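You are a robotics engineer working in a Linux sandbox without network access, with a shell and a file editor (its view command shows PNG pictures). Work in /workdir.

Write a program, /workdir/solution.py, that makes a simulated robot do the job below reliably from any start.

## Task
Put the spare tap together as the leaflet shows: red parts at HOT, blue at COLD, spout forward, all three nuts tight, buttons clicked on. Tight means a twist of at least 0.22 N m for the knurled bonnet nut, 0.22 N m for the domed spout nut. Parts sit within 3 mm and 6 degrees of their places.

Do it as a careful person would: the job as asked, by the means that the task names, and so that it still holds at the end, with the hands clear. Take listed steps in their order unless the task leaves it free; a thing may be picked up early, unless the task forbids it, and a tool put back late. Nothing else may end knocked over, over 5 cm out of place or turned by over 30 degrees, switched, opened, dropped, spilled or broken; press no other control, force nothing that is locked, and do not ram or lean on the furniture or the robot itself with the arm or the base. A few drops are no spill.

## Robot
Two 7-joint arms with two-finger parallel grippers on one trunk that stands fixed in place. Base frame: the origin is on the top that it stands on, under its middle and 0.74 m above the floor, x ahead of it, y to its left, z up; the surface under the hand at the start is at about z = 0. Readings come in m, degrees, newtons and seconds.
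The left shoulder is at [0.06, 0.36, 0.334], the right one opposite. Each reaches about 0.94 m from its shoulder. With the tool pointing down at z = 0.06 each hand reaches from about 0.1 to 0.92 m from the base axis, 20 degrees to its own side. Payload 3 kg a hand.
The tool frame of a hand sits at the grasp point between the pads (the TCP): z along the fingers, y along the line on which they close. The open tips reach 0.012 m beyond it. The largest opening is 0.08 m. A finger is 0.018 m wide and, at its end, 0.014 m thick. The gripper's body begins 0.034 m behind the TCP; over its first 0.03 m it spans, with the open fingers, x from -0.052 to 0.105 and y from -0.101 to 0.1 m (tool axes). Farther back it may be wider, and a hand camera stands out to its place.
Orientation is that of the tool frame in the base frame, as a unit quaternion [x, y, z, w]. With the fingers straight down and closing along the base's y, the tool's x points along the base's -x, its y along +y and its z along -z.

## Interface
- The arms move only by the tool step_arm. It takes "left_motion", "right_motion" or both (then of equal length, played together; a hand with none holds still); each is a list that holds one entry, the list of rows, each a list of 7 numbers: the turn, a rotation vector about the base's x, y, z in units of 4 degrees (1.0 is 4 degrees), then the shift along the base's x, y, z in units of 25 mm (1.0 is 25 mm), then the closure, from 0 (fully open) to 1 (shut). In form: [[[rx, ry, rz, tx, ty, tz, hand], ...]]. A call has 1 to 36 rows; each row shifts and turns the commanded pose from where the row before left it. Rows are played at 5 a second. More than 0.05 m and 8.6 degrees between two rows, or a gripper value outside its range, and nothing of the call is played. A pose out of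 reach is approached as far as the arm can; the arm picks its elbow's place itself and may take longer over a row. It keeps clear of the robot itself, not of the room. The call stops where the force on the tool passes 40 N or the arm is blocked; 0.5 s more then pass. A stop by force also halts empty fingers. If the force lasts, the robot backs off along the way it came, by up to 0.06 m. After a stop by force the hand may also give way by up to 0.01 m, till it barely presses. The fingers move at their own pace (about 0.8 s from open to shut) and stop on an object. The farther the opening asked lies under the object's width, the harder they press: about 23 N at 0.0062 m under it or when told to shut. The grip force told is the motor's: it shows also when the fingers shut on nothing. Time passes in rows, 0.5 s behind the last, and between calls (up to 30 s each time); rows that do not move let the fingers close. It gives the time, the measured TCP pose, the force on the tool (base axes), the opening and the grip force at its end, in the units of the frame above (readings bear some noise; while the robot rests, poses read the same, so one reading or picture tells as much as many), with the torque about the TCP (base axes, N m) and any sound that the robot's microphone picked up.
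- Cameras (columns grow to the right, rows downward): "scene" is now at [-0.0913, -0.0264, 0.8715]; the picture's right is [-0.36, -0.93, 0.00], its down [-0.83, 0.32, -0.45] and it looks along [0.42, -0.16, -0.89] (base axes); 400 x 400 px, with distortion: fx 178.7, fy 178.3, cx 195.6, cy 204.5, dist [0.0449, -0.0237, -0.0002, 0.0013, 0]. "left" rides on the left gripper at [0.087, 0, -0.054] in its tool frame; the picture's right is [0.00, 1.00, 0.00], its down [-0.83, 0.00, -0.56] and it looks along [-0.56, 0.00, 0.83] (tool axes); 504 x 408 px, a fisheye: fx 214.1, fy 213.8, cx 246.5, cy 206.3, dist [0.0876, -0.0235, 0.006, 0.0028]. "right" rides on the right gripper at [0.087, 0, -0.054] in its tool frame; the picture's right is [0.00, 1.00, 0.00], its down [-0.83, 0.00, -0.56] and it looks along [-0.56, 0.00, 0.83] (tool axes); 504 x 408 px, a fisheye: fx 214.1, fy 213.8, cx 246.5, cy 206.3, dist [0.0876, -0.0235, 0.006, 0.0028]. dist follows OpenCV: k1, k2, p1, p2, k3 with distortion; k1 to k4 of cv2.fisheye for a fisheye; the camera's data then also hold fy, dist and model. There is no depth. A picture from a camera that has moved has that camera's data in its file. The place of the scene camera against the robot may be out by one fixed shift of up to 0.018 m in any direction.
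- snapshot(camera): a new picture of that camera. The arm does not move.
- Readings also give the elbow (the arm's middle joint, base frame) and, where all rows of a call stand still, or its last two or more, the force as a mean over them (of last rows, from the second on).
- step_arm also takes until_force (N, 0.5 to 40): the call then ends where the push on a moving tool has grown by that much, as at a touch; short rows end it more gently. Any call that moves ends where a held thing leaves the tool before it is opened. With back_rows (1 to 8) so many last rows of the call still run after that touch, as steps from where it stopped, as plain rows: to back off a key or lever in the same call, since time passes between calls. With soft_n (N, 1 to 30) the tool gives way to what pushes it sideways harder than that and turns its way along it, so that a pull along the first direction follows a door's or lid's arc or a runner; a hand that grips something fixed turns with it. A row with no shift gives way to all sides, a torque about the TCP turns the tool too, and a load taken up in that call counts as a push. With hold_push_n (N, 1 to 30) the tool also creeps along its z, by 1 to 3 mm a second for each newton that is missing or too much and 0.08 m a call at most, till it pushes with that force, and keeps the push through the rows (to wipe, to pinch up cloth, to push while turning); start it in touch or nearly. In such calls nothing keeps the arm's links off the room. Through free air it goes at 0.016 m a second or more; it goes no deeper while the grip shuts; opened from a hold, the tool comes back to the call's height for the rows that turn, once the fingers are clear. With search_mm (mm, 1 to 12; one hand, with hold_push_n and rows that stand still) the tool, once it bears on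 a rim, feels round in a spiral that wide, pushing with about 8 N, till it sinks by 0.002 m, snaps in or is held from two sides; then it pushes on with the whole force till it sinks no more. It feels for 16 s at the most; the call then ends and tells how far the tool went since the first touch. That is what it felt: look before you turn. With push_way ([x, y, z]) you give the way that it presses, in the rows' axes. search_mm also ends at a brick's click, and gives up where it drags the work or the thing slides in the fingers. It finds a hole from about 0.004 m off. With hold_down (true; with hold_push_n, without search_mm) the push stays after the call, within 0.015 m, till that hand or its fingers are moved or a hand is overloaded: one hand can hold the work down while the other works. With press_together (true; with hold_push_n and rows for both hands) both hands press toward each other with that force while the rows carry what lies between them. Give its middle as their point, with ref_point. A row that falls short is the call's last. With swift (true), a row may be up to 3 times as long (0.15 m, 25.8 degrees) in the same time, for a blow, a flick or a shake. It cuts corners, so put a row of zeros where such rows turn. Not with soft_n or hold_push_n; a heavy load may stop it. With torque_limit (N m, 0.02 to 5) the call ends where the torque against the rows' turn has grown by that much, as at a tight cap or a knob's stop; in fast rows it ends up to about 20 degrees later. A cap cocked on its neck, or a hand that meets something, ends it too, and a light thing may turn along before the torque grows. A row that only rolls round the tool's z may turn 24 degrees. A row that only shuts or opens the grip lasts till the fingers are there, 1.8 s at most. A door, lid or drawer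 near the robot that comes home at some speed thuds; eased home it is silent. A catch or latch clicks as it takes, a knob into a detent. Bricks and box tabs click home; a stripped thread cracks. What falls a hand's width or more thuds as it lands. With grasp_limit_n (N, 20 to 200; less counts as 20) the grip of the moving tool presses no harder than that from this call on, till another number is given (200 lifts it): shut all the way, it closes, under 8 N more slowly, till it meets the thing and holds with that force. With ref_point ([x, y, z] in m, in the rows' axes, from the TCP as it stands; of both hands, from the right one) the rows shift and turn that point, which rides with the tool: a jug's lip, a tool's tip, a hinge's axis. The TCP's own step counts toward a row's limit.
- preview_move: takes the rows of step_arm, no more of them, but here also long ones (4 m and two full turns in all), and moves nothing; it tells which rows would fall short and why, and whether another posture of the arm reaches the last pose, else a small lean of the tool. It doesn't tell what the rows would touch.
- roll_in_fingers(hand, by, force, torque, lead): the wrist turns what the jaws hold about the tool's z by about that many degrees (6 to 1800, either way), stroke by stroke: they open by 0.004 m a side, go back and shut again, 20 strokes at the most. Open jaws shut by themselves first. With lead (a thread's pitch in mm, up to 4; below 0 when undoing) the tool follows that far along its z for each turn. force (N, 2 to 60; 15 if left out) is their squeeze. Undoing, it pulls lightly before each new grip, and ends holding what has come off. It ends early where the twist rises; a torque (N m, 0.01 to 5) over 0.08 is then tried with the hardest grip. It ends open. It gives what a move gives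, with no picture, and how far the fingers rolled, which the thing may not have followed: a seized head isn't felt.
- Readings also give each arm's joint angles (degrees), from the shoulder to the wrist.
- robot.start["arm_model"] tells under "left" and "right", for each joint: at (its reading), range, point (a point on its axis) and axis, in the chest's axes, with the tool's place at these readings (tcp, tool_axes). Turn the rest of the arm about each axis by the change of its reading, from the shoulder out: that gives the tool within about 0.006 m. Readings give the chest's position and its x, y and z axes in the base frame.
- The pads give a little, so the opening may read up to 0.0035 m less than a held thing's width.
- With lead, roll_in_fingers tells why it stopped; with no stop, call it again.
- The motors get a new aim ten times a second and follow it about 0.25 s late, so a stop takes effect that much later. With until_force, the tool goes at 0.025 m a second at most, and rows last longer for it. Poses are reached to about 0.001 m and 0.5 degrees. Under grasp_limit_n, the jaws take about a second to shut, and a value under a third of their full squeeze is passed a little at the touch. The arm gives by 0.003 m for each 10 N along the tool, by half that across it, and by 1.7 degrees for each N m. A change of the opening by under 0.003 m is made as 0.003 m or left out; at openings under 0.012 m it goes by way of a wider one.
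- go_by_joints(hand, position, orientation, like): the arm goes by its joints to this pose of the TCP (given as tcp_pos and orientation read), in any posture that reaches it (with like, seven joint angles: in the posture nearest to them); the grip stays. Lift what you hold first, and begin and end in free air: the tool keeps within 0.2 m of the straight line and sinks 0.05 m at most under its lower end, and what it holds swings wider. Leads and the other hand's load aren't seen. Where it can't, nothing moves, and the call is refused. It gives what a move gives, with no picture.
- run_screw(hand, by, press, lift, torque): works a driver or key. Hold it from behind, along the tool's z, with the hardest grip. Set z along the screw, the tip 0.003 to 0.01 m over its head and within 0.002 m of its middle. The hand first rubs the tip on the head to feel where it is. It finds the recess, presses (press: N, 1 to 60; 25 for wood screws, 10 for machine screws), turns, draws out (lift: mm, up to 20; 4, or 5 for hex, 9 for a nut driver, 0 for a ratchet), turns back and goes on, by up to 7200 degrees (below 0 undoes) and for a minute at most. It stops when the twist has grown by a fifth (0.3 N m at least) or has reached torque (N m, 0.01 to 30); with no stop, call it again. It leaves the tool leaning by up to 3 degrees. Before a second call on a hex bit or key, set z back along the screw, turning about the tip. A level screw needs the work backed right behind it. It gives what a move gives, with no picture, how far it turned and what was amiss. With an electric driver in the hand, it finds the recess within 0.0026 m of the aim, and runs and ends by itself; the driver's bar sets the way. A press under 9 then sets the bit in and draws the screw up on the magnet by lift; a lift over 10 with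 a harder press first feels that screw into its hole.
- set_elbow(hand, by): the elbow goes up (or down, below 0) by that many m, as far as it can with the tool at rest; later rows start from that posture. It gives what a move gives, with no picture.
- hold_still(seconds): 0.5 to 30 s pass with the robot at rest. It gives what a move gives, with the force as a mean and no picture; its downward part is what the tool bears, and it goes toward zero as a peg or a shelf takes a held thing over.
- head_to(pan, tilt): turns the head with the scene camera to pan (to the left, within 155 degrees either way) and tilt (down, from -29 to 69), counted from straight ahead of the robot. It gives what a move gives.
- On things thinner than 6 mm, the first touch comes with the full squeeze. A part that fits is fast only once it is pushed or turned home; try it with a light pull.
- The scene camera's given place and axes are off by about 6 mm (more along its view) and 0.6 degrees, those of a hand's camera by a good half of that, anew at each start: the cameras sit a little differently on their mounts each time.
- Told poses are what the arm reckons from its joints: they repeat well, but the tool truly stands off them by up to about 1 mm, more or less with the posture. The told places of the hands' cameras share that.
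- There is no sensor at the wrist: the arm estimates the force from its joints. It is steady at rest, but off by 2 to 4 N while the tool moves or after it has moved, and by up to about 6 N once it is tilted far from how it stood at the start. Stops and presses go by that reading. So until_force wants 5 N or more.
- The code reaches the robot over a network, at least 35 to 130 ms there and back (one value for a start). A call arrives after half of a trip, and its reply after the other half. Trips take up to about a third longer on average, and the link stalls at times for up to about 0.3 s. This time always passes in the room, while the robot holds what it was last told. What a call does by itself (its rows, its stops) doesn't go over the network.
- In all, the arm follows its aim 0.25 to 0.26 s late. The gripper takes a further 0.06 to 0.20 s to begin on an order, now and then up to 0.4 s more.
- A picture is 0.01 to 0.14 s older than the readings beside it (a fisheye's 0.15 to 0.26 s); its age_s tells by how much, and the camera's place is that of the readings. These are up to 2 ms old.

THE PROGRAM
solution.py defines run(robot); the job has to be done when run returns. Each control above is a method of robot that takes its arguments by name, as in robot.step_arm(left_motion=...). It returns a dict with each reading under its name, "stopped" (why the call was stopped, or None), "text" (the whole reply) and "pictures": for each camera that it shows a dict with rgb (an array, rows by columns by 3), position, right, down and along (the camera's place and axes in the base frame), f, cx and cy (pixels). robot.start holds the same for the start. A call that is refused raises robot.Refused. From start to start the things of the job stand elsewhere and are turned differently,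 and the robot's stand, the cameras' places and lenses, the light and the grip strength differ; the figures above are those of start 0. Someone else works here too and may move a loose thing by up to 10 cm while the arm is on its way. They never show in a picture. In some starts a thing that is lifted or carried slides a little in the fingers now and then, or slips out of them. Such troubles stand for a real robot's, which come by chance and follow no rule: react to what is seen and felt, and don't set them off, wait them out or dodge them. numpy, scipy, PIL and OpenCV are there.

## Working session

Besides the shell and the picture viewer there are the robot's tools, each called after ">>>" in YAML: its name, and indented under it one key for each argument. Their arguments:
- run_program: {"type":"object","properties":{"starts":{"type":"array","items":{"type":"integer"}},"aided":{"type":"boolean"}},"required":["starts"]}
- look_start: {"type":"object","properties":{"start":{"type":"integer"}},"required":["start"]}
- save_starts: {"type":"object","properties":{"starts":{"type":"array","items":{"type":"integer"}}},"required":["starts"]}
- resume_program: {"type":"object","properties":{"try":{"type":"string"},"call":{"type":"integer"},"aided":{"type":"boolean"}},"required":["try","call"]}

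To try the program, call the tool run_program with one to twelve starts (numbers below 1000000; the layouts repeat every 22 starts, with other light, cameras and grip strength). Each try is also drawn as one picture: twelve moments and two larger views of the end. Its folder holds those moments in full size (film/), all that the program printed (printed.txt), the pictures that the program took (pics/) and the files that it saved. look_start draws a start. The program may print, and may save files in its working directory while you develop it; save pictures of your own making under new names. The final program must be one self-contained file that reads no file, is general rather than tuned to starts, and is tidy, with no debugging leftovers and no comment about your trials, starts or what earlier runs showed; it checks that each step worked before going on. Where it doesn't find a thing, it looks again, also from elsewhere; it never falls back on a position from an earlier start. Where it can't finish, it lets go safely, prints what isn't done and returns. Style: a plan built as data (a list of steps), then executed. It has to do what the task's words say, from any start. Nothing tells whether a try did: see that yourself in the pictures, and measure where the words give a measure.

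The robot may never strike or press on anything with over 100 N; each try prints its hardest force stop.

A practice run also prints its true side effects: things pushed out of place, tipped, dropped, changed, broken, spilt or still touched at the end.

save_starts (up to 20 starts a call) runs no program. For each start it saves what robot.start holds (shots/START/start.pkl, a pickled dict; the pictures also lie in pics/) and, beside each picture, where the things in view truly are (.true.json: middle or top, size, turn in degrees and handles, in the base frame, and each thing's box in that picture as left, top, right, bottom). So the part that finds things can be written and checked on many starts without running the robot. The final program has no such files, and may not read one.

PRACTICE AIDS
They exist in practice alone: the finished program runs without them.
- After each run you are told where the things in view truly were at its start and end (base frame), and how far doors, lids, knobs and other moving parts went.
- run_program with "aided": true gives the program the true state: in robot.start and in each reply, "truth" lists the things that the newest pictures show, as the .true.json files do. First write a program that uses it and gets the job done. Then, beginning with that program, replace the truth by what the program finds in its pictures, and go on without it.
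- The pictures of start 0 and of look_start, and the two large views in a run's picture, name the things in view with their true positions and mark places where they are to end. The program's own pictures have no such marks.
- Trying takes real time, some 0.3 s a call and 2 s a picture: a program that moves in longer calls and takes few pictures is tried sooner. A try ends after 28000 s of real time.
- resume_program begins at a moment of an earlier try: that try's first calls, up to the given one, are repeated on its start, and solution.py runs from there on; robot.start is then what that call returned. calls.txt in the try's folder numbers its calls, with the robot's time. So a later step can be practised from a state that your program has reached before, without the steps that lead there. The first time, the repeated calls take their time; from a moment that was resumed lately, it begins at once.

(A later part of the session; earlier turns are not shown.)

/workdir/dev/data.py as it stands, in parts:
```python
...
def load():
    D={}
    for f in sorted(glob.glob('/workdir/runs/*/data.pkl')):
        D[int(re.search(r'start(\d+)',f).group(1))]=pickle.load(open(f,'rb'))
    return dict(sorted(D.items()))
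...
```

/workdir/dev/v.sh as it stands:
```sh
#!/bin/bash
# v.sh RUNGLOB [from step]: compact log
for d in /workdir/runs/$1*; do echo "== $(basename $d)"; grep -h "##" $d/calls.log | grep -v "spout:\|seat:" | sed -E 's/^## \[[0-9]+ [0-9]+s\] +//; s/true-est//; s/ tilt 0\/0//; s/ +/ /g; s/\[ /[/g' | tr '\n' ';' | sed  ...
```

```bash
cd /workdir && for s in 2 4 6 7; do dev/v.sh 034_start$s; cat runs/034_start$s/printed.txt | cut -c1-220; done
```

```text
== 034_start2
tap [439.9 -200. 0. ] 0.01 [array([-0. , 1.3, -5. , -9.7, 2.4, -1.8]), array([-0.1, 4.6, 1.4, -1.6, -1. , 3.4])];aside bearing ring;close bearing ring [323.8 -171.9] right lean0 0.94 moved [-0.1 0.6] [0.3 -0.7 -0. ];held [0.3 -0.7 -0. ] op35.9;set aside bearing ring [328.1 -28.1 0. ];
 0 rubber seat at HOT;close rubber seat [434.9 88.4] right lean0 0.84 moved [-0.8 0.5] [0.9 0.1 0. ];held [-0.1 -0.9 1. ] tilt 1/0 op14.3;held [0.1 0. 1.6] tilt 1/0 op14.3;port [-0.4 -0.1];foot 0.4 [-1.5 1.4 -0.4] ;done [1.5 0.1 -0. ];
 1 rubber seat at COLD;close rubber seat [331.4 191.1] right lean0 0.84 moved [-0.8 -0.3] [0.4 0.3 0. ];held [-0.6 -0.7 0. ] tilt 1/0 op14.4;held [-1. -1. 1.6] tilt 1/0 op14.4;port [-0.2 0.3];foot 0.5 [0.3 2.2 0.9] ;done [0.2 -0.3 -0. ];
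 2 red cartridge at HOT;close red cartridge [428. 1.9] right lean0 0.83 moved [-0.1 -0.3] [0.1 0.5 0. ];held [-0.9 0.5 0. ] op7.8;held [-0.9 1. -0.4] op7.8;port [0.8 -0.6];foot 0.7 [-0.4 2.2 0.8] ;done [0.3 0.6 -0. ];
 3 blue cartridge at COLD;close blue cartridge [174.3 -70. ] right lean0 0.91 moved [0.6 0.3] [-0.9 -0.3 -0. ];held [-0.7 0.1 -1. ] op8.0;held [0. 0. -1.4] op8.0;port [0.2 0.1];foot 0.6 [-0.1 0.4 0.5] ;done [-0.2 -0. -0. ];
 4 bonnet nut at HOT;close bonnet nut [319.5 134.6] right lean0 0.94 moved [-0.4 -0.4] [-0.1 -0.3 -0. ];held [-0.1 -0.3 -0. ] op33.6;held [0.1 0. 0.4] op33.6;port [0.6 -0.1];foot 0.6 [-2. 1.9 -1.3] ;done [-0.5 0.2 2. ];
 5 bonnet nut at COLD;close bonnet nut [327.9 59.5] right lean0 0.90 moved [-0. -0.3] [0.1 -0.1 0. ];held [0.1 -0.1 0. ] op33.3;held [0. 0. 0.4] op33.3;port [0.1 -0.6];foot 1.0 [0.7 0. 0.1] ;done [-0.1 0.6 -0. ];
 6 knob at HOT;close knob [152.2 -6.5] right lean0 0.85 moved [0. -0.3] [-0.2 0.8 0. ];held [-1.2 0.8 0. ] op45.0;held [0.1 1. 0.4] op45.0;port [0.1 0.4];foot 0.0 [-0.5 0.7 0.8] ;done [-0.1 0.6 -0. ];
 7 knob at COLD;7 Trouble: the hand has no room at the knob @ carry_out:1838 > fetch:1631 > make_room:1623;
 7 knob at COLD;7 Trouble: the hand has no room at the knob @ carry_out:1838 > fetch:1631 > make_room:1623;
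 7 knob at COLD;7 Trouble: the hand has no room at the knob @ carry_out:1838 > fetch:1631 > make_room:1623;
 8 red button at HOT;close red button [343.6 -233.1] right lean10 0.61 moved [-2.2 0.4] [2.6 -0.2 0. ];held [1.9 -1.4 0. ] op16.7;held [1.1 -3. 0.4] op16.7;port [0.2 -0.7];foot 2.8 [0.1 -1.6 2.8] heard: snap;done [-0.1 0.8 -0. ];
 9 blue button at COLD;close blue button [351.2 -347.1] right lean0 0.83 moved [-0.8 0.2] [1.6 0.9 -0. ];held [0.6 1.3 -0. ] op16.7;held [1. 1. 0.4] op16.7;port [-0. -0.3];foot 0.7 [-1.4 1. 0.6] heard: snap;done [0.1 0.4 -0. ];
 10 diverter at the post;close diverter [254.8 -301.7] right lean30 0.60 moved [-0.1 0.4] [0.3 0.2 0. ];held [0.3 0.2 0. ] op6.1;held [0.1 0.2 -1.4] op6.1;port [-0.8 -1.4];foot 1.4 [-2.3 0.5 0.1] ;done [0.9 1.4 -0. ];
 11 bearing ring at the post;close bearing ring [328.1 -28.1] right lean0 0.95 moved [-0.8 0.7] [0.7 0.4 -0. ];held [-0.3 0.4 -0. ] op36.9;held [0.1 0. -0.1] op36.9;port [-0.3 -1.1];foot -21.1 [-0.3 0.4 0.6] ;done [0.3 1.1 -0. ];
 12 spout at the post;close spout [266.2 -558.1] right lean20 0.26 moved [0. 0.] [-0.4 0.8 1. ] tilt 13/14 yaw 175.0/175;held [-0.4 1.7 1. ] tilt 24/14 yaw 177.0/175 op17.5;pass right 150 stations 29.0 100.0 roll 145;held [-1.7 -1.5 -1.8] tilt 55/71 yaw -90.0/252 op17.3;pass left 150 stations 99.0 40.0 roll -5;held [-2.5 -1.1 -0.3] tilt 55/71 yaw -89.0/253 op17.5;held [-1.9 -1. 0.9] tilt 16/0 yaw -84.0/-90 op17.5;held [-1.9 0. 0.9] tilt 16/0 yaw -84.0/-90 op17.5;refit [0.3 -1.3 0.6] tilt 16/14 yaw -84.0/-87;port [0.2 -0.4];foot -1.8 [-2.4 2.4 0.3] ;done [-1.1 -0.6 -3. ] tilt 3/0 yaw -89.0/-90;
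 13 bearing ring at the post;13 Trouble: no arm finds a way to the bearing ring @ carry_out:1838 > fetch:1633 > take:1491;
 13 bearing ring at the post;13 Trouble: no arm finds a way to the bearing ring @ carry_out:1838 > fetch:1633 > take:1491;
 13 bearing ring at the post;13 Trouble: no arm finds a way to the bearing ring @ carry_out:1838 > fetch:1633 > take:1491;

[322 505s] 7 Trouble: the hand has no room at the knob @ carry_out:1838 > fetch:1631 > make_room:1623
[323 517s] 7 Trouble: the hand has no room at the knob @ carry_out:1838 > fetch:1631 > make_room:1623
[323 517s] 7 Trouble: the hand has no room at the knob @ carry_out:1838 > fetch:1631 > make_room:1623
[500 792s] 13 Trouble: no arm finds a way to the bearing ring @ carry_out:1838 > fetch:1633 > take:1491
[508 792s] 13 Trouble: no arm finds a way to the bearing ring @ carry_out:1838 > fetch:1633 > take:1491
[516 792s] 13 Trouble: no arm finds a way to the bearing ring @ carry_out:1838 > fetch:1633 > take:1491
== 034_start4
tap [440.8 -149.3 0. ] 0.11 [array([-1.7, -3.2, 1.5, -3.2, 2.9, 2. ]), array([-0.9, -2.6, 10.4, -6.8, 6.9, 2.6])];aside bearing ring;close bearing ring [333.8 -123.2] right lean0 0.92 moved [-0.2 0.9] [-0.6 -0.7 0. ];held [-0.6 -0.7 -0.1] op37.1;set aside bearing ring [312.5 196.2 0. ];
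 0 rubber seat at HOT;close rubber seat [395. 85.6] right lean0 0.84 moved [-0.7 0.8] [-0.3 -1.4 0. ];held [-0.3 -1.4 1. ] op14.5;held [-0.6 -1.7 1.6] op14.5;port [0.1 0. ];foot 0.9 [1.3 -0.3 -1.3] ;done [0.3 -0.8 -0. ];
 1 rubber seat at COLD;close rubber seat [97.1 84. ] right lean15 0.82 moved [-0.8 0.8] [0.7 -0.8 -0. ];held [0.7 -0.8 -0. ] op14.4;held [-0. -1.2 0.3] op14.4;port [-0.6 0.2];foot 0.8 [0.8 -0.3 -0.9] ;done [-0.4 -1.9 -0. ];
 2 red cartridge at HOT;close red cartridge [440.9 133. ] right lean0 0.91 moved [-0.5 0.5] [0.6 -0.5 0. ];held [0.6 -1.5 0. ] op8.2;held [-0.6 -0.7 -0.4] op8.2;port [-0.5 -1.4];foot 0.2 [2. 0.4 -0.5] ;done [-0. -0.3 -0. ];
 3 blue cartridge at COLD;close blue cartridge [440.9 246.5] right lean0 0.91 moved [-0.7 0.4] [0.9 -0.9 0. ];held [0.9 -0.9 -1. ] op8.2;held [0. -0.8 0.6] op8.2;port [-1.3 -1.4];foot 0.1 [0.9 1. -1.4] ;done [0.3 0.7 -0. ];
 4 bonnet nut at HOT;close bonnet nut [175.2 35.3] right lean0 0.93 moved [-0.7 0.8] [0.5 -1.1 -0. ];held [0.5 -1.1 -0. ] op33.8;held [-0.6 -0.7 -0.6] op33.8;port [-0.6 -1. ];foot 1.0 [1.8 1.9 -0.9] ;done [-0. 0.3 -0. ];
 5 bonnet nut at COLD;close bonnet nut [330.3 121.5] right lean0 0.93 moved [-0.5 1.5] [0.2 -1.1 -0. ];held [0.2 -1.1 -0. ] op33.4;held [0. 0.2 0.4] op33.4;port [-0.8 -1. ];foot 0.8 [0.2 -0.4 -1. ] ;done [-0.2 0.2 -0. ];
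 6 knob at HOT;close knob [92.2 22.1] right lean45 0.73 moved [1.8 -1.3] [-2. 1.2 0. ];held [-2. -1.8 0. ] op45.1;set aside knob [264.1 115.9 0. ];close knob [264.1 115.9] right lean0 0.50 moved [-0.6 -0.6] [-0.5 -1.4 -0. ];held [-0.5 -1.4 -0. ] op44.5;held [-0.2 -1.3 -0.1] op44.5;port [-0.5 -2.1];foot 0.1 [0. 3.3 -1.5] ;done [-0.1 1.3 -0. ] tilt 1/0;
 7 knob at COLD;close knob [357.7 16.1] right lean0 0.77 moved [-0.2 -0.1] [-0.4 0.1 0. ];held [-0.4 0.3 0.4] op44.9;held [0.9 0.7 -0.3] op44.9;port [-0.6 -1.7];foot 0.1 [-1.5 -1.6 0.5] ;done [0.6 1. -0. ];
 8 red button at HOT;close red button [315.2 -174.2] right lean0 0.81 moved [-0.5 0.2] [-0.7 -0. 0. ];held [-0.7 -1. 0. ] op16.9;held [0.4 -0.7 -0.6] op16.9;port [-0.8 -0.1];foot 0.6 [0. -1.5 -1.5] heard: snap;done [0.3 -0.7 -0. ];
 9 blue button at COLD;close blue button [205.2 -205.9] right lean30 0.84 moved [-1. 0.7] [-0.2 -0.8 0. ];held [-0.5 -1.5 0. ] op16.8;held [-1. -0.8 0.4] op16.8;port [0.6 -2.2];foot 0.3 [0.3 -1.7 1.8] heard: snap;done [-1.6 1.4 -0. ];
 10 diverter at the post;close diverter [449.1 43.6] right lean0 0.63 moved [-0.4 -0.4] [0.4 -0.3 0. ];held [0.4 -0.3 0. ] op7.0;held [-0.8 0.3 -0.1] op7.0;port [-0.2 -0.8];foot 0.6 [-0.1 -1.2 1.8] ;done [0.5 0.1 -0. ];
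 11 bearing ring at the post;close bearing ring [312.5 196.2] right lean0 0.90 moved [-0.8 1.3] [1.3 -2.6 -0. ];held [0.3 -2.6 -1. ] op37.1;held [-0.8 -2.7 -0.1] op37.1;port [-1. -1.5];11 Trouble: the bearing ring at the post does not go in @ carry_out:1840 > lower:1779;set aside bearing ring [328.1 35.9 0. ];
 11 bearing ring at the post;close bearing ring [328.1 35.9] right lean0 0.92 moved [0.2 -1.4] [0.7 -1.5 -0. ];held [0.7 -2.5 -0. ] op37.1;held [-0.9 -1.1 -0.5] op37.1;port [-0.5 -0.5];foot 0.0 [-1. -0.4 -1.7] ;done [-0.3 -0.3 -0. ];
 12 spout at the post;close spout [388.9 -455. ] right lean24 0.26 moved [0. 0.] [-1.7 0.1 0.3] tilt 5/6 yaw -114.0/246;held [-0.7 -0.9 0.3] tilt 6/6 yaw -113.0/246 op17.6;held [0.2 -1.6 0.9] tilt 3/0 yaw -89.0/-90 op17.6;held [0.2 -1.6 -0.1] tilt 3/0 yaw -89.0/-90 op17.6;refit [-3.2 -1.5 -1.8] tilt 3/10 yaw -89.0/-87;port [-0.1 0.2];12 Trouble: the spout at the post does not go in @ carry_out:1840 > lower:1779;scan [360. -555.9 29.1];set aside spout [425. -594.8 2.7];
 12 spout at the post;close spout [425. -594.8] right lean6 0.25 moved [0. 0.] [-1. 0.1 2.1] tilt 11/12 yaw -121.0/238;held [-2. 1.1 1.1] tilt 11/12 yaw -121.0/238 op17.6;held [-0.8 -0.6 1.9] tilt 1/0 yaw -90.0/-90 op17.6;held [-0.8 -0.6 0.9] tilt 1/0 yaw -90.0/-90 op17.6;refit [0.3 0.2 0.3] tilt 1/2 yaw -90.0/-89;port [0.1 -0.8];12 Trouble: the spout at the post does not go in @ carry_out:1840 > lower:1779;scan [296. -587.9 28.6];set aside spout [362.7 -624.1 3.1];
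 12 spout at the post;close spout [362.7 -624.1] right lean11 0.17 moved [0. 0.] [-0.7 0.5 -6. ] tilt 11/8 yaw -120.0/239;held [-0.7 -0.5 -5. ] tilt 11/8 yaw -120.0/239 op17.6;held [-0.8 -0.6 -4.1] tilt 6/0 yaw -89.0/-90 op17.6;held [-0.2 -1. -5.3] tilt 6/0 yaw -89.0/270 op17.6;refit [2. -1. -6.9] tilt 6/11 yaw -89.0/268;port [0.4 -0.1];12 Trouble: the spout at the post does not go in @ carry_out:1840 > lower:1779;scan [360. -524. 30.3];set aside spout [279.5 -523.7 2.7];
 13 bearing ring at the post;close bearing ring [173.5 -149.3] right lean20 0.93 moved [0. 1.] [-0.5 -1.7 -0. ];held [-0.5 -0.7 -0. ] op36.4;held [-0.3 -1.3 -0.4] op36.4;port [0.6 -0.3];foot -24.8 [0.3 -2.1 0.1] ;done [-1.4 -0.4 -30. ];
 14 domed nut at the post;close domed nut [563. 110.4] right lean0 0.64 moved [-3.1 2.5] [3.1 -3.9 0. ];held [2.1 -4.9 0. ] op36.4;held [-4.8 -2.7 0.9] op36.4;port [0.9 0.4];foot 2.0 [3.8 3. -2.5] ;done [-1.7 -1.2 -0. ];finished;

[480 716s] 11 Trouble: the bearing ring at the post does not go in @ carry_out:1840 > lower:1779
[534 803s] 12 Trouble: the spout at the post does not go in @ carry_out:1840 > lower:1779
[580 869s] 12 Trouble: the spout at the post does not go in @ carry_out:1840 > lower:1779
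[624 950s] 12 Trouble: the spout at the post does not go in @ carry_out:1840 > lower:1779
[732 1135s] finished
== 034_start6
tap [440.9 -150. 0. ] -0.09 [array([-1.5, -0.7, 5.2, -2. , 1.8, 0.2]), array([1.4, 1.3, 12.3, 2.1, 2.8, 3.3])];
 0 rubber seat at HOT;close rubber seat [303.2 -172. ] right lean0 0.84 moved [-0.5 -0.4] [-0.7 0.4 -0. ];held [0.4 -0.2 1. ] op14.5;held [0.6 0.9 0.1] op14.5;port [-0.2 -0.2];foot 0.2 [0.4 0.5 0.2] ;done [-0.8 1.3 -0. ];
 1 rubber seat at COLD;close rubber seat [507.5 -79.7] right lean7 None;scan [507.5 -79.7 5.3];close rubber seat [507.3 -80.2] right lean7 None;scan [507.3 -80.2 5.3];close rubber seat [507.4 -79.8] right lean7 None;scan [507.4 -79.8 5.3];close rubber seat [507.9 -80.1] right lean7 None;scan [507.9 -80.1 5.3];close rubber seat [507.4 -79.9] right lean7 None;scan [507.4 -79.9 5.3];close rubber seat [507.3 -80. ] right lean7 None;scan [507.3 -80. 5.3];close rubber seat [507.5 -80.1] right lean7 None;scan [507.5 -80.1 5.3];close rubber seat [507.5 -80.3] right lean7 None;scan [507.5 -80.3 5.3];1 Trouble: the rubber seat could not be taken up @ carry_out:1838 > fetch:1638;
 1 rubber seat at COLD;close rubber seat [507.7 -79.7] right lean7 None;scan [507.7 -79.7 5.3];close rubber seat [507.3 -79.8] right lean7 None;scan [507.3 -79.8 5.3];close rubber seat [507.2 -79.8] right lean7 None;scan [507.2 -79.8 5.3];close rubber seat [507. -80.3] right lean7 None;scan [507. -80.3 5.3];close rubber seat [507. -79.6] right lean7 None;scan [507. -79.6 5.3];close rubber seat [507.2 -79.9] right lean7 None;scan [507.2 -79.9 5.3];close rubber seat [507.2 -79.7] right lean7 None;scan [507.2 -79.7 5.3];close rubber seat [507.3 -79.7] right lean7 None;scan [507.3 -79.7 5.3];1 Trouble: the rubber seat could not be taken up @ carry_out:1838 > fetch:1638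;
 1 rubber seat at COLD;close rubber seat [507.3 -79.9] right lean7 None;scan [507.3 -79.9 5.3];close rubber seat [507.4 -80.3] right lean7 None;scan [507.4 -80.3 5.3];close rubber seat [507.8 -79.7] right lean7 None;scan [507.8 -79.7 5.3];close rubber seat [508.1 -80.1] right lean7 None;scan [508.1 -80.1 5.3];close rubber seat [507.6 -80.5] right lean7 None;scan [507.6 -80.5 5.3];close rubber seat [507.6 -80. ] right lean7 None;scan [507.6 -80. 5.3];close rubber seat [508. -79.9] right lean7 None;scan [508. -79.9 5.3];close rubber seat [507.6 -79.7] right lean7 None;scan [507.6 -79.7 5.3];1 Trouble: the rubber seat could not be taken up @ carry_out:1838 > fetch:1638;
 2 red cartridge at HOT;close red cartridge [161.7 -213.8] right lean40 0.85 moved [-0.6 -0.3] [-0.1 0.1 0. ];held [-0.1 1.1 0. ] op7.6;set aside red cartridge [328.1 52. 0. ];close red cartridge [328.1 52. ] right lean0 0.92 moved [-1.2 1.4] [0.1 -0.4 0. ];held [-0.9 -0.4 0. ] op8.0;held [-1. 0. -0.4] op8.0;port [-0.5 -0.8];foot 0.1 [-1.3 0.3 2.4] ;done [-0.5 0.8 -0. ];
 3 blue cartridge at COLD;close blue cartridge [337.7 -48.9] right lean0 0.92 moved [-0.3 0.1] [-0.4 -0.2 0. ];held [-1.4 -0.2 0. ] op8.0;held [-0.7 0. -2.4] op8.0;port [-0.4 -0.4];3 Trouble: the blue cartridge at COLD does not go in @ carry_out:1840 > lower:1779;set aside blue cartridge [440.4 -508.1 0. ];
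 3 blue cartridge at COLD;close blue cartridge [440.4 -508.1] right lean0 0.91 moved [1.3 0.7] [-0.7 0.4 0. ];held [-0.7 0.4 0. ] op7.8;held [-0.7 0. -0.4] op7.8;port [-0.9 -0.6];foot 1.0 [-0.6 0.3 0.1] ;done [0.2 0.6 -0. ];
 4 bonnet nut at HOT;close bonnet nut [395.2 67.4] right lean0 None;scan [395.2 67.4 7. ];close bonnet nut [419.4 146. ] right lean0 0.93 moved [-0.4 1.2] [-1.1 -1.1 -0. ];held [-1.1 -0.1 -1. ] op33.1;held [-0. 0. -0.6] tilt 1/0 op33.1;port [-1.4 -0.8];foot 0.9 [-0.2 1.1 2.2] ;done [0.3 0.8 2. ];
 5 bonnet nut at COLD;close bonnet nut [355.6 132.6] right lean0 0.87 moved [-0. 0.7] [-0.6 -1.3 -0. ];held [-0.6 -1.3 -0. ] op33.8;held [0.3 0.7 -0. ] tilt 1/0 op33.8;port [-0.7 -0.1];foot 0.3 [1. 1.8 0.6] ;done [0. 0.2 -0. ];
 6 knob at HOT;close knob [348.2 212. ] right lean0 0.64 moved [-0.5 -0.4] [-0.7 0.3 -0. ];held [-0.7 -0.7 -0. ] op44.4;held [-1. -1. -0.6] op44.4;port [-0.9 1.5];foot -0.2 [1.1 1. 1.6] ;done [-0.1 -0.5 -0. ];
 7 knob at COLD;7 Trouble: no arm finds a way to the knob @ carry_out:1838 > fetch:1633 > take:1491;
 7 knob at COLD;7 Trouble: no arm finds a way to the knob @ carry_out:1838 > fetch:1633 > take:1491;
 7 knob at COLD;7 Trouble: no arm finds a way to the knob @ carry_out:1838 > fetch:1633 > take:1491;

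[252 392s] 1 Trouble: the rubber seat could not be taken up @ carry_out:1838 > fetch:1638
[386 592s] 1 Trouble: the rubber seat could not be taken up @ carry_out:1838 > fetch:1638
[521 792s] 1 Trouble: the rubber seat could not be taken up @ carry_out:1838 > fetch:1638
[584 876s] 3 Trouble: the blue cartridge at COLD does not go in @ carry_out:1840 > lower:1779
[756 1155s] 7 Trouble: no arm finds a way to the knob @ carry_out:1838 > fetch:1633 > take:1491
[756 1155s] 7 Trouble: no arm finds a way to the knob @ carry_out:1838 > fetch:1633 > take:1491
[756 1155s] 7 Trouble: no arm finds a way to the knob @ carry_out:1838 > fetch:1633 > take:1491
== 034_start7
tap [438.6 -199.1 0. ] 0.12 [array([2.4, 1.9, 2.3, 3.5, 7.1, 0.7]), array([1.7, 0.4, 5. , -11.2, 7.8, 1.1])];aside bearing ring;close bearing ring [310. -222.7] right lean10 0.92 moved [1.8 -0.4] [0.3 -0.9 -0. ];held [-0.6 -0.8 -0.4] op36.7;set aside bearing ring [328.1 -28.2 0. ];aside bearing ring;close bearing ring [242.5 -206.8] right lean20 0.95 moved [1.4 0.8] [0.1 -0. 0. ];held [0.2 -0.2 0. ] op36.2;set aside bearing ring [312.1 -572.1 0. ];
 0 rubber seat at HOT;close rubber seat [282.4 108.8] right lean0 0.84 moved [-0.6 -0.5] [1.1 0.8 -0. ];held [1.1 0.8 -0. ] op14.3;held [1.6 0.2 0.6] tilt 1/0 op14.3;port [0.4 -0.7];foot -0.7 [-0.2 -1.9 -0.3] ;done [0.3 -0.1 -0. ];
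 1 rubber seat at COLD;close rubber seat [345.2 -150.6] right lean15 0.84 moved [3.4 -0.6] [-1.6 0.1 -0. ];held [-1.6 0.1 -0. ] op14.3;held [-1.7 -0.8 1.4] tilt 1/0 op14.3;port [1.6 -0.8];foot 2.3 [0.8 -1.2 -0.2] ;done [-0.4 -0. -0. ];
 2 red cartridge at HOT;close red cartridge [109. -143.5] right lean30 0.71 moved [1.6 1.8] [-0.5 -0.3 -0. ];held [-0.5 -1.3 -0. ] op7.8;held [-0.5 -1.8 -1.3] op7.8;port [0.8 0.1];foot 0.0 [-0.6 -3.1 7.7] ;done [0.9 -0.9 -0. ];
 3 blue cartridge at COLD;close blue cartridge [214.6 58.7] right lean0 0.91 moved [-2.8 3. ] [3.2 -2.7 0. ];held [2.2 -2.7 0. ] op8.1;held [-1.1 -1. -0.9] op8.1;port [1.5 -0.4];foot 0.3 [-2.1 -0.5 7.7] ;done [-0.3 -0.5 -0. ];
 4 bonnet nut at HOT;close bonnet nut [143.6 95. ] right lean0 0.92 moved [-1.7 3. ] [2. -2.9 -0. ];held [3. -2.9 -0. ] op32.9;held [2.4 0.4 0.6] tilt 1/0 op32.9;port [-0.7 -0.5];foot -0.2 [1.6 -6. 1.3] ;done [2.4 -0.3 -0. ];
 5 bonnet nut at COLD;close bonnet nut [444.9 31. ] right lean0 0.94 moved [0.2 0.2] [1.9 -0.2 -0. ];held [0.9 -0.2 -0. ] op32.7;held [0.2 0.1 0.4] tilt 1/0 op32.7;port [0.4 -0.4];foot 1.3 [0.1 -1.5 0.6] ;done [0.8 -0.4 1. ];
 6 knob at HOT;close knob [320.8 180.2] right lean0 0.78 moved [-0.5 -1. ] [0.7 0.8 -0. ];held [0.7 0.8 -1. ] op45.1;held [1.5 1.2 -0.3] op45.1;port [-0.6 -3.3];foot 0.3 [0.9 1.6 -0.5] ;done [1.3 2.5 -0. ];
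 7 knob at COLD;close knob [321.1 54.9] right lean0 0.80 moved [0.3 -1.9] [0.5 2. 0. ];held [0.5 2. 0. ] op44.6;held [1.2 1.1 0.4] op44.6;port [-0.4 -1.7];foot 0.0 [0. -1.6 -1.3] ;done [1.6 0.9 -0. ];
 8 red button at HOT;close red button [301.3 -310.1] right lean20 0.84 moved [1.6 -1.9] [0.1 1. -0. ];held [0.1 -0. -0. ] op16.7;held [0.3 1. -0.4] tilt 0/1 op16.7;port [-1.3 -2.1];foot 0.5 [5.2 1.5 1.1] heard: snap;done [2.9 1.2 -0. ];
 9 blue button at COLD;close blue button [358. -378.4] right lean10 0.77 moved [0.6 -2.7] [0.4 2.1 0. ];held [0.4 2.1 0. ] op16.7;held [1.2 1.1 -0.6] op16.7;port [-0. -1.4];foot 0.9 [-0.7 -2.2 0.1] heard: snap;done [1.3 1.5 -0. ];
 10 diverter at the post;close diverter [338. -117.6] right lean0 0.62 moved [1.4 -0.5] [0.7 0.1 -0. ];held [0.7 0.1 -1. ] op7.0;held [1.4 0.1 -0.1] op7.0;port [-0.3 -1.5];foot 0.8 [0.4 -2.4 1.5] ;done [1.7 0.6 -0. ];
 11 bearing ring at the post;close bearing ring [328.1 -28.2] right lean0 0.91 moved [-0.6 -1.6] [0.5 0.8 0. ];held [0.5 0.8 -1. ] op36.5;held [1.4 1.1 -0.1] op36.5;port [-0.1 -1.7];foot 0.0 [-0.9 -1.5 0.2] ;done [1.6 0.8 -0. ];
 12 spout at the post;close spout [191.7 -308.1] right lean32 0.20 moved [0. 0.] [0.2 -0.1 -2.9] tilt 5/5 yaw 48.0/49;12 Trouble: the hand met something over the spout @ carry_out:1838 > fetch:1633 > take:1503;
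 12 spout at the post;close spout [191.7 -308.1] right lean25 0.20 moved [0. 0.] [0.2 -1.1 -2.9] tilt 5/5 yaw 48.0/49;held [0.2 -1.2 -2.9] tilt 5/5 yaw 48.0/49 op17.3;12 Trouble: the other hand has no room on the spout @ carry_out:1839 > bring_over:1742 > hand_over:1728;scan [408.8 -619.7 28. ];set aside spout [356.3 -675.8 5.6];
 12 spout at the post;close spout [356.3 -675.8] right lean6 None;scan [409.4 -618.1 22. ];close spout [357.3 -676. ] right lean7 0.15 moved [0. 0.] [-0.1 1.3 -2.4] tilt 11/11 yaw 138.0/137;held [0.9 0.3 -2.4] tilt 12/11 yaw 138.0/137 op17.5;held [-1.6 -0.7 -4.1] tilt 4/0 yaw -88.0/-90 op17.5;held [-1.6 -0.7 -4.1] tilt 4/0 yaw -88.0/-90 op17.5;refit [0.1 -1.2 -1.8] tilt 4/5 yaw -88.0/-88;port [-0.8 -0.8];12 Trouble: the spout at the post does not go in @ carry_out:1840 > lower:1779;scan [359.9 20. 29.8];set aside spout [397.5 84.5 7. ];
 13 bearing ring at the post;close bearing ring [312.1 -572.1] right lean0 0.91 moved [1.3 2.4] [-0.4 -1.3 -0. ];held [-0.4 -1.3 -1. ] op35.9;held [0.6 -0.4 -1.6] tilt 1/0 op35.9;port [0.6 -0.3];foot -22.2 [-0.8 -2.1 1. ] ;done [0.8 -0.5 -30. ];
 14 domed nut at the post;close domed nut [457.9 115.4] right lean0 0.67 moved [-0.8 -0.5] [1. 0.1 0. ];held [1. 0.1 -1. ] op37.0;held [0.4 0.1 -1.1] tilt 1/0 op37.0;port [1. -0.1];foot 0.9 [0.3 -3.5 1.5] ;done [0.5 -0.8 -0. ];finished;

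[488 745s] 12 Trouble: the hand met something over the spout @ carry_out:1838 > fetch:1633 > take:1503
[508 769s] 12 Trouble: the other hand has no room on the spout @ carry_out:1839 > bring_over:1742 > hand_over:1728
[567 875s] 12 Trouble: the spout at the post does not go in @ carry_out:1840 > lower:1779
[664 1035s] finished
```

```bash
cd /workdir && cat dev/data.py dev/fake.py; ls runs/034_start2; ls shots 2>/dev/null; nproc; free -m
```

```text
import sys; sys.path.insert(0,'/workdir/dev')
from lib import *; import pickle, glob, time, cam, re
np.set_printoptions(precision=2,suppress=True,linewidth=200)
def load():
    D={}
    for f in sorted(glob.glob('/workdir/runs/*/data.pkl')):
        D[int(re.search(r'start(\d+)',f).group(1))]=pickle.load(open(f,'rb'))
    return dict(sorted(D.items()))
def draw(view,shape,pose,half=60,scale=4,**kw):
    c=view.project(pose@np.mean([(a+b)/2 for a,b,r in shape.pieces],0))
    M=np.array([[scale,0,(half-c[0])*scale],[0,scale,(half-c[1])*scale]],float)
    im=cv2.warpAffine(view.rgb,M,(2*half*scale,2*half*scale),flags=cv2.INTER_CUBIC).clip(0,255).astype(np.uint8)
    P,_=shape.outline(pose.local(view.pose.p),**kw)
    for u,v in (view.project(pose@P)-c+half)*scale:
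        cv2.circle(im,(int(u*16),int(v*16)),12,(255,0,255),-1,cv2.LINE_AA,4)
    return im[::-1,::-1].copy()
def scene(s,D=None):
    d=(D or load())[s]; f=f'/workdir/dev/cal{s}.pkl'
    import os
    if os.path.exists(f): C=pickle.load(open(f,'rb'))
    else:
        C={}
        for side in ('right','left'):
            V=[View(c,c['p'],0.08,np.zeros(6),1.0) for c in d['shots'] if c['tag'] in('calib','survey','close') and c['side']==side and (c['tag']=='calib' or length(c['position'][:2]-d['tap'][0][:2])<0.25)]
            cor,tap,sh=calibrate(V,Pose(*d['tap']),0.005); C[side]=(cor,tap.p,tap.R,sh,white_balance(V,tap))
        pickle.dump(C,open(f,'wb'))
    V=[]
    for c in d['shots']:
        v=View(c,c['p'],c['opening'],C[c['side']][0],C[c['side']][4]); v.tag=c['tag']; v.side=c['side']; v.name=c.get('name'); v.centre=c.get('centre'); V.append(v)
    return V,Pose(*C['right'][1:3]),d['truth'],C
def flat(v,x,y,z,half,res):
    n=int(round(half/res)); g=np.arange(-n,n+1)*res; X,Y=np.meshgrid(x-g,y-g,indexing='ij')
    return v.colours(np.stack([X,Y,np.full_like(X,z)],-1))[0].clip(0,255).astype(np.uint8)
def shots(run):
    out=[]; f=open(glob.glob(f'/workdir/runs/{run}/shots.pkl')[0],'rb')
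    while True:
        try: c=pickle.load(f)
        except EOFError: break
        c['rgb']=cv2.imdecode(c['rgb'],1); out.append(c)
    last={c['side']:c for c in out}
    V=[]
    for c in out:
        early=c['step'] is None; k=last[c['side']] if early else c
        v=View(c,c['p'],c['opening'],k['cor'],k['gain'])
        for a in('tag','side','n','truth','step','opening'): setattr(v,a,c[a])
        v.arm=Pose(c['p'],c['R']); v.held=c['held'] and Sighting(BYNAME[c['held'][0]],Pose(*c['held'][1:]),1); v.pic=c
        V.append(v)
    return V
BYNAME={k.name:k for k in KINDS+(SPOUT,)}
def u8(v): return v.rgb.clip(0,255).astype(np.uint8)[::-1,::-1].copy()
from data import *
import lib
class Fake:
    def __init__(s,start):
        s.start=start; s.st=dict(start); s.n=0; s.rows=0
    def set_elbow(s,**k): return dict(s.st,text='')
    def preview_move(s,**k): return {'text':''}
    def step_arm(s,**k):
        s.n+=1
        for side in('left','right'):
            if side+'_motion' in k:
                p=np.array(s.st[side+'_tcp_pos']); R=Rotation.from_quat(s.st[side+'_orientation'])
                for r in k[side+'_motion'][0]:
                    assert length(r[3:6])*0.025<0.0501 and (length(r[:3])*4<8.6 or length(r[:2])<0.05),r
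                    p=p+np.array(r[3:6])*0.025; R=Rotation.from_rotvec(np.array(r[:3])*4,degrees=True)*R; s.rows+=1
                s.st[side+'_tcp_pos']=p; s.st[side+'_orientation']=R.as_quat(); s.st[side+'_opening']=0.08*(1-r[6])
        return dict(s.st,stopped='t' if 'torque_limit' in k else None,text='')
class F(Fitter):
    def look_closely(s,arm,seen):
        P=arm.polar(arm.pose); print(arm.side[0],seen.kind.name.split()[-1],*(seen.pose.p[:2]*1000).round().astype(int),'L%.0f c%.0f'%(length(P[3:5]),s.cost),end=';'); return seen
    def take(s,seen,A): s.cost=A[0].cost; return super().take(seen,A)
    def look_for(s,k,pose,h=0):
        pass
    def scan(s,p,h=0):
        print(' scan',[s.peek(p,h+120*k) is not None for k in range(3)],end='')
    def sight_held(s,*a): pass
    def sight_port(s,v,st,axis): return axis
    def pass_spout(s,g,t,ap,gr): print(' pass',ap,round(TUBE.local(gr.p)[0]*1000),round(roll_round_tube(gr)),end=''); super().pass_spout(g,t,ap,gr)
    @staticmethod
    def check_grip(a): pass
class V0:
    tool=Pose(np.zeros(3))
    def blank(s,p): pass
Arm.look=lambda s:V0()

import os
def setup(s):
    f=F(Fake(pickle.load(open(f'/workdir/shots/{s%22}/start.pkl','rb')))); f.helper,f.worker=f.arms; f.sweep(); path=f'/workdir/dev/bench{s}.pkl'
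    if not os.path.exists(path):
        V,tap,T,C=scene(s); W=[v for v in V if v.tag in('survey','calib')]
        b=Bench(tap,f.arms,W); b.take_stock(W); N=lambda L:[(x.kind.name,x.pose.p,x.pose.R,x.score) for x in L]
        pickle.dump(dict(tap=(tap.p,tap.R),fixtures=b.fixtures.astype(np.float16),clutter=b.clutter.astype(np.float16),loose=N(b.loose)),open(path,'wb'))
    st=pickle.load(open(path,'rb'))
    b=f.bench=Bench.__new__(Bench); b.tap=Pose(*st['tap']); b.fixtures=st['fixtures'].astype(np.float32); b.clutter=st['clutter'].astype(np.float32)
    b.loose=[Sighting(BYNAME[n],Pose(p,R),sc) for n,p,R,sc in st['loose']]; b.fitted=[]; b.snags=[]; b.top=TABLE.xy[...,1]>-.55
    return f
def picture(f):
    b=f.bench; h=b.relief().grown[0.0]; im=cv2.applyColorMap((np.sqrt(h.clip(0,.15)/.15)*255).astype(np.uint8),cv2.COLORMAP_VIRIDIS)[...,::-1].copy()
    im[(b.clutter>.5)&(h<=0)]=(130,60,60); im=im[::-1,::-1].copy()
    for x in b.loose:
        i,j=TABLE.cells(x.pose.p); cv2.putText(im,x.kind.name.split()[-1][:4]+'%d'%(x.score*10),(im.shape[1]-int(j)-14,im.shape[0]-int(i)-8),0,.36,(255,255,255),1)
    return im[60:]
if __name__=='__main__':
  for s in map(int,sys.argv[1:]):
    f=setup(s); print('START',s,end=': ')
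    t0=time.time(); f.clear_the_way(PLAN); print('cleared %.0fs'%(time.time()-t0))
    for st in PLAN:
        try: f.carry_out(st)
        except (Trouble,AttributeError) as e: print('TROUBLE',e,end=''); f.worker.held=f.helper.held=None
        print(end='|')
    print()
calls.log
calls.txt
film
film.png
pics
printed.txt
shots.pkl
solution.py
state0.pkl
state1.pkl
state10.pkl
state11.pkl
state12.pkl
state13.pkl
state2.pkl
state3.pkl
state4.pkl
state5.pkl
state6.pkl
state7.pkl
state8.pkl
state9.pkl
0
1
10
11
12
13
14
15
16
17
18
19
2
3
4
5
6
7
8
9
2
               total        used        free      shared  buff/cache   available
Mem:            3984         352        3437          13         424        3631
Swap:              0           0           0
```

```bash
cd /workdir && python - <<'P'
import json,glob
for s in range(20):
    f=sorted(glob.glob(f'shots/{s}/pics/*.true.json'))
    T={}
    for g in f:
        d=json.load(open(g)); 
        L=d if isinstance(d,list) else d.get('things',d)
        for t in L: T[(t['name'],tuple(round(v,2) for v in t.get('centre',t.get('top',[0,0,0]))))]=t
    if s==2:
        for k,t in T.items(): print({a:b for a,b in t.items() if a!='box'})
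    print(s,len(T))
P
```

```text
0 16
1 16
{'name': 'rubber valve seat', 'centre': [0.435, 0.089, 0.006], 'size': [0.018, 0.018, 0.012], 'yaw': 179.0, 'tilt': 0, 'foot_top_z': [0.0, 0.012]}
{'name': 'red cartridge', 'centre': [0.428, 0.002, 0.03], 'size': [0.024, 0.024, 0.06], 'yaw': 25.0, 'tilt': 0, 'foot_top_z': [0.0, 0.06]}
{'name': 'acrylic knob', 'centre': [0.152, -0.006, 0.016], 'size': [0.046, 0.046, 0.032], 'yaw': 55.0, 'tilt': 0, 'foot_top_z': [0.0, 0.032]}
{'name': 'rubber valve seat', 'centre': [0.331, 0.191, 0.006], 'size': [0.018, 0.018, 0.012], 'yaw': 13.0, 'tilt': 0, 'foot_top_z': [0.0, 0.012]}
{'name': 'blue cartridge', 'centre': [0.174, -0.07, 0.03], 'size': [0.024, 0.024, 0.06], 'yaw': -30.0, 'tilt': 0, 'foot_top_z': [0.0, 0.06]}
{'name': 'acrylic knob', 'centre': [0.608, 0.101, 0.016], 'size': [0.046, 0.046, 0.032], 'yaw': -24.0, 'tilt': 0, 'foot_top_z': [0.0, 0.032]}
{'name': 'spray diverter', 'centre': [0.255, -0.301, 0.017], 'size': [0.015, 0.015, 0.034], 'yaw': 78.0, 'tilt': 0, 'foot_top_z': [0.0, 0.034]}
{'name': 'nylon bearing ring', 'centre': [0.324, -0.172, 0.004], 'size': [0.038, 0.038, 0.008], 'yaw': -116.0, 'tilt': 0, 'foot_top_z': [0.0, 0.008]}
{'name': 'nylon bearing ring', 'centre': [0.171, -0.305, 0.004], 'size': [0.038, 0.038, 0.008], 'yaw': 154.0, 'tilt': 0, 'foot_top_z': [0.0, 0.008]}
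{'name': 'swivel spout', 'centre': [0.276, -0.472, 0.026], 'size': [0.038, 0.198, 0.072], 'yaw': 175.0, 'tilt': 13, 'foot_top_z': [-0.031, 0.084]}
{'name': 'knurled bonnet nut', 'centre': [0.319, 0.134, 0.008], 'size': [0.035, 0.035, 0.016], 'yaw': -137.0, 'tilt': 0, 'foot_top_z': [0.0, 0.016]}
{'name': 'red index button', 'centre': [0.344, -0.233, 0.005], 'size': [0.018, 0.018, 0.01], 'yaw': 114.0, 'tilt': 0, 'foot_top_z': [0.0, 0.01]}
{'name': 'knurled bonnet nut', 'centre': [0.328, 0.059, 0.008], 'size': [0.035, 0.035, 0.016], 'yaw': 29.0, 'tilt': 0, 'foot_top_z': [0.0, 0.016]}
{'name': 'blue index button', 'centre': [0.352, -0.346, 0.005], 'size': [0.018, 0.018, 0.01], 'yaw': -154.0, 'tilt': 0, 'foot_top_z': [0.0, 0.01]}
{'name': 'domed spout nut', 'centre': [0.446, 0.154, 0.013], 'size': [0.038, 0.038, 0.026], 'yaw': -159.0, 'tilt': 0, 'foot_top_z': [0.0, 0.026]}
{'name': 'tap leaflet', 'centre': [0.604, -0.191, 0.133], 'size': [0.42, 0.193, 0.265], 'yaw': -95.0, 'tilt': 0, 'foot_top_z': [0.0, 0.265]}
2 16
3 16
4 16
5 16
6 16
7 16
8 16
9 16
10 16
11 16
12 16
13 16
14 16
15 16
16 16
17 16
18 16
19 16
```

```bash
cd /workdir && ls shots/2/pics; python - <<'P'
import cv2,numpy as np
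ims=[]
for s in (2,3,6):
    im=cv2.imread(f'shots/{s}/pics/000_scene.png'); ims.append(cv2.resize(im[0:330,20:380],None,fx=1.6,fy=1.6,interpolation=cv2.INTER_CUBIC))
cv2.imwrite('/tmp/a.png',np.hstack(ims))
P
```

```text
000_left.json
000_left.png
000_left.true.json
000_right.json
000_right.png
000_right.true.json
000_scene.json
000_scene.png
000_scene.true.json
```

View /tmp/a.png

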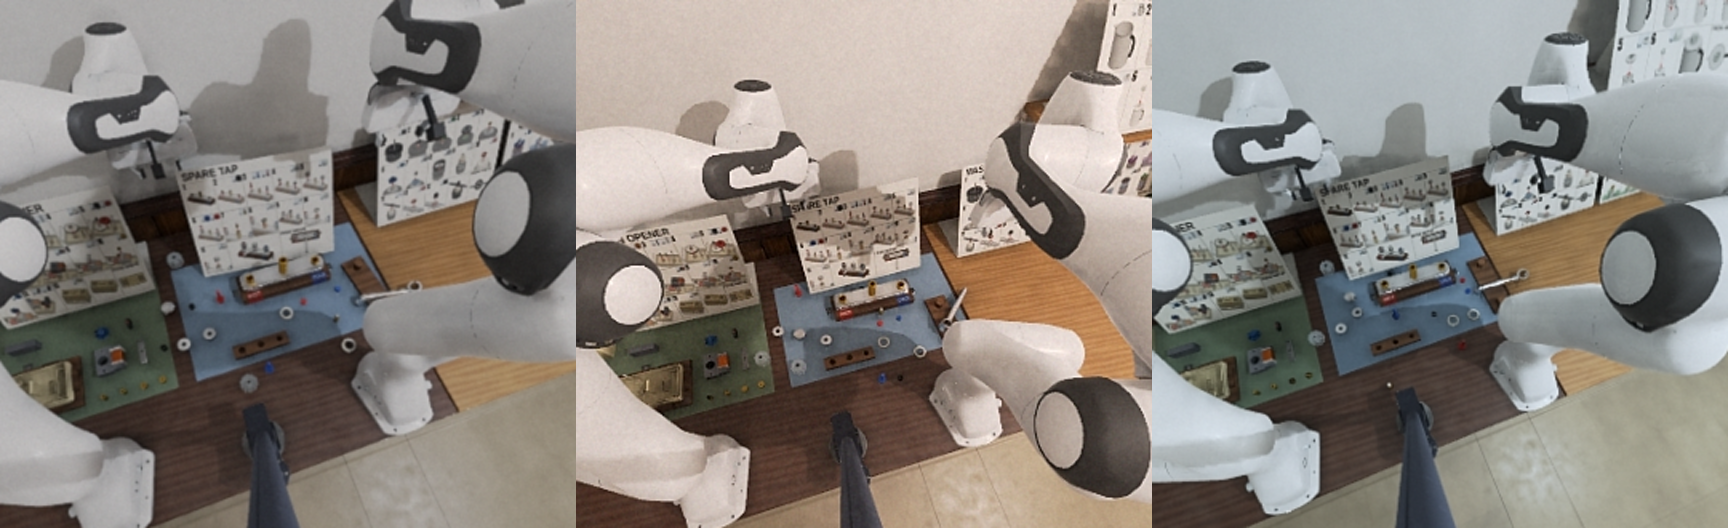

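```bash
cd /workdir && cat > dev/layouts.py <<'P'
import json,glob,numpy as np
def truth(s):
    T={}
    for g in sorted(glob.glob(f'/workdir/shots/{s}/pics/*.true.json')):
        d=json.load(open(g)); L=d if isinstance(d,list) else d.get('things',d)
        for t in L: T[(t['name'],tuple(round(v,2) for v in t.get('centre',t.get('top',[0,0,0]))))]=t
    return list(T.values())
P
cd dev; python - <<'P'
from layouts import *
for s in range(20):
    T=truth(s); lf=[t for t in T if 'leaflet' in t['name']][0]
    out=[]
    for t in T:
        x,y,z=t['centre']
        if 'leaflet' in t['name']: continue
        r=np.hypot(x-.06,y+.36)
        if x>0.47 or r<0.2 or x<0.12 or y>0.2 or y<-0.45 or 'spout' in t['name'] and 'nut' not in t['name'] or z>0.035: out.append(f"{t['name'].split()[-1]}({x*1000:.0f},{y*1000:.0f}"+(f",t{t['tilt']},y{t['yaw']:.0f}" if t['tilt'] or 'swivel' in t['name'] else '')+")")
    print(s,'LF',lf['centre'][:2],lf['yaw'],' '.join(out))
P
```

```text
Traceback (most recent call last):
  File "<stdin>", line 3, in <module>
IndexError: list index out of range
```

```bash
cd /workdir/dev; python - <<'P'
from layouts import *
for s in range(20):
    T=truth(s); lf=([t for t in T if 'leaflet' in t['name']]+[dict(centre=[0,0],yaw=0)])[0]
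    out=[]
    for t in T:
        x,y,z=t['centre']
        if 'leaflet' in t['name']: continue
        r=np.hypot(x-.06,y+.36)
        if x>0.47 or r<0.2 or x<0.12 or y>0.2 or y<-0.45 or 'swivel' in t['name'] or z>0.035: out.append(f"{t['name'].split()[-1]}({x*1000:.0f},{y*1000:.0f}"+(f",t{t['tilt']},y{t['yaw']:.0f}" if t['tilt'] or 'swivel' in t['name'] else '')+")")
    print(s,len(T),'LF',lf['centre'][:2],lf['yaw'],' '.join(out))
P
```

```text
0 16 LF [0, 0] 0 seat(482,-47) seat(202,-261) knob(472,9) spout(271,-470,t16,y159) nut(508,100)
1 16 LF [0.626, -0.21] -89.0 spout(379,-444,t61,y-31)
2 16 LF [0.604, -0.191] -95.0 knob(608,101) ring(171,-305) spout(276,-472,t13,y175)
3 16 LF [0.625, -0.207] -89.0 seat(145,-204) cartridge(533,41) seat(495,-181) ring(210,-293) spout(320,-458,t17,y43)
4 16 LF [0.613, -0.174] -89.0 cartridge(441,246) knob(92,22) spout(318,-424,t5,y-114) nut(563,109)
5 16 LF [0.565, -0.152] -94.0 knob(77,-165) ring(198,-262) spout(256,-348,t14,y179) nut(343,249)
6 16 LF [0.629, -0.15] -90.0 seat(506,-80) cartridge(161,-214) knob(347,212) knob(602,123) spout(326,-430,t14,y-180)
7 16 LF [0.609, -0.153] -93.0 cartridge(110,-142) spout(253,-364,t5,y48)
8 16 LF [0.633, -0.103] -90.0 seat(501,-313) cartridge(103,109) knob(290,224) seat(196,-295) knob(551,167) spout(346,-378,t61,y-152)
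9 16 LF [0.563, -0.219] -90.0 cartridge(57,66) diverter(143,-192) ring(60,-110) ring(89,-207) spout(316,-440,t0,y-98) button(237,-323) button(230,-284)
10 16 LF [0.632, -0.236] -89.0 ring(195,-377) ring(223,-299) spout(344,-345,t108,y-97) nut(59,-124)
11 16 LF [0.6, -0.396] -87.0 cartridge(156,-242) cartridge(132,-188) knob(536,-96) ring(190,-463) ring(364,-512) spout(243,-549,t168,y96) button(271,-496) button(296,-554)
12 16 LF [0.629, -0.2] -90.0 diverter(480,-2) spout(370,-397,t11,y-67) nut(479,119) block(435,270)
13 16 LF [0.625, -0.187] -90.0 cartridge(146,-220) spout(233,-406,t13,y-9) nut(115,86) nut(505,97)
14 16 LF [0, 0] 0 seat(623,-14) cartridge(492,-211) knob(60,-171) ring(198,-342) spout(318,-575,t17,y-34) rest(371,-528)
15 16 LF [0.56, -0.161] -85.0 cartridge(321,242) seat(383,260) knob(505,114) ring(99,-183) spout(274,-421,t17,y-2) nut(155,208) block(385,320) fan(385,400)
16 16 LF [0.579, -0.15] -90.0 cartridge(316,242) ring(191,-242) spout(388,-324,t14,y131) nut(95,61) nut(510,168)
17 16 LF [0.564, -0.156] -87.0 seat(506,175) cartridge(214,217) ring(107,-237) spout(278,-357,t18,y-29) nut(576,112)
18 16 LF [0.629, -0.2] -90.0 diverter(490,-343) ring(173,-362) spout(324,-376,t11,y84)
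19 16 LF [0.611, -0.248] -93.0 knob(483,50) ring(228,-375) spout(300,-524,t5,y124) nut(114,16) nut(559,21)
```

```bash
cd /workdir; grep -l "left the tool" runs/*/calls.log; grep -h "left the tool" runs/*/calls.log | cut -c1-200; echo; awk '$1>=566 && $1<=574 || /TEXT/' runs/034_start4/calls.log | cut -c1-420; echo; grep -n "would fall" runs/034_start2/calls.log | head -8 | cut -c1-330
```

```text
runs/034_start3/calls.log
runs/034_start5/calls.log
625 977 lower r 3 rz0 dz-23.0 c1.00  [ 442.1 -197.1  128.4] F [3.3 0.5 5.1] Tz-0.11 op19.2 gf29 ['stopped in row 3 (right hand): the held thing left the tool;'] 
## [625 977s] 13 Trouble: the right arm was stopped: stopped in row 3 (right hand): the held thing left the tool; the commanded pose is now the measured one @ carry_out:1840 > lower:1772 > move:1051 >
319 503 take r 5 rz0 dz36.0 c1.00  [287.1 -70.7  65. ] F [ 0.1 -0.6  0.6] Tz-0.23 op6.5 gf0 ['stopped in row 5 (right hand): the held thing left the tool;'] 
## [319 503s] 7 Trouble: the right arm was stopped: stopped in row 5 (right hand): the held thing left the tool; the commanded pose is now the measured one @ carry_out:1838 > fetch:1633 > take:1507 > 
592 931 take l 5 rz0 dz36.0 c1.00  [ 198.  -262.6   55.4] F [ 0.9 -0.8 -1.9] Tz-0.13 op5.9 gf0 ['stopped in row 5 (left hand): the held thing left the tool; '] 
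## [592 931s] 13 Trouble: the left arm was stopped: stopped in row 5 (left hand): the held thing left the tool; the commanded pose is now the measured one @ carry_out:1838 > fetch:1633 > take:1507 > m

   TEXT 
   TEXT 
   TEXT 
566 848 take r 2 rz0 dz4.0 c1.00  [ 363.2 -556.3   26.3] F [ 0.  -0.6 -2.7] Tz0.00 op17.6 gf33  
567 849 take r 4 rz0 dz36.0 c1.00  [ 362.9 -556.2   63. ] F [-0.4  0.4 -2.9] Tz-0.03 op17.6 gf33  
568 850 carry_out r 1 rz0 dz0.0 c1.00  [ 363.  -556.2   62.9] F [-0.4  0.3 -3. ] Tz-0.02 op17.6 gf33  
569 snapshot {'camera': 'right'} []
571 855 bring_over r 19 rz32 dz102.6 c1.00  [ 373.6 -149.6  165.4] F [-0.5 -0.1 -2.4] Tz0.02 op17.6 gf33  
572 855 bring_over r 1 rz0 dz0.0 c1.00  [ 373.6 -149.7  165.4] F [-0.5 -0.1 -2.4] Tz0.01 op17.6 gf33  
573 snapshot {'camera': 'right'} []
574 857 bring_over r 3 rz0 dz15.0 c1.00  [ 373.5 -109.   180. ] F [ 0.2  0.2 -2.9] Tz0.02 op17.6 gf34  
   TEXT 
   TEXT 
   TEXT 

555:493 preview_move {} ['left hand would fall short: row 22, 23, 24, 25, 26 (row 22: the arm would meet the other arm; short by 0.044 m and 6.0 degrees; no clear posture reaches the last pose from here; it does with the tool ']
556:494 preview_move {} ['left hand would fall short: row 22, 23, 24, 25 (row 22: the arm would meet the other arm; short by 0.041 m and 3.0 degrees; no clear posture reaches the last pose from here; it does with the tool turn']
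557:495 preview_move {} ['left hand would fall short: row 22, 23, 24, 25 (row 22: the arm would meet the other arm; short by 0.019 m and 2.0 degrees; no clear posture reaches the last pose from here; it does with the tool turn']
558:496 preview_move {} ['left hand would fall short: row 22, 23, 24, 25 (row 22: the arm would meet the other arm; short by 0.027 m and 3.0 degrees; no clear posture reaches the last pose from here; it does with the tool turn']
559:497 preview_move {} ['left hand would fall short: row 22, 23, 24, 25, 26 (row 22: the arm would meet the other arm; short by 0.038 m and 5.0 degrees; no clear posture reaches the last pose from here; it does with the tool ']
560:498 preview_move {} ['left hand would fall short: row 22, 23, 24, 25, 26 (row 22: the arm would meet the other arm; short by 0.036 m and 5.0 degrees; no clear posture reaches the last pose from here; it does with the tool ']
561:499 preview_move {} ['left hand would fall short: row 22, 23, 24, 25 (row 22: the arm would meet the other arm; short by 0.028 m and 2.0 degrees; no clear posture reaches the last pose from here; it does with the tool turn']
562:500 preview_move {} ['left hand would fall short: row 22, 23, 24, 25 (row 22: the arm would meet the other arm; short by 0.044 m and 2.0 degrees; no clear posture reaches the last pose from here; it does with the tool turn']
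```

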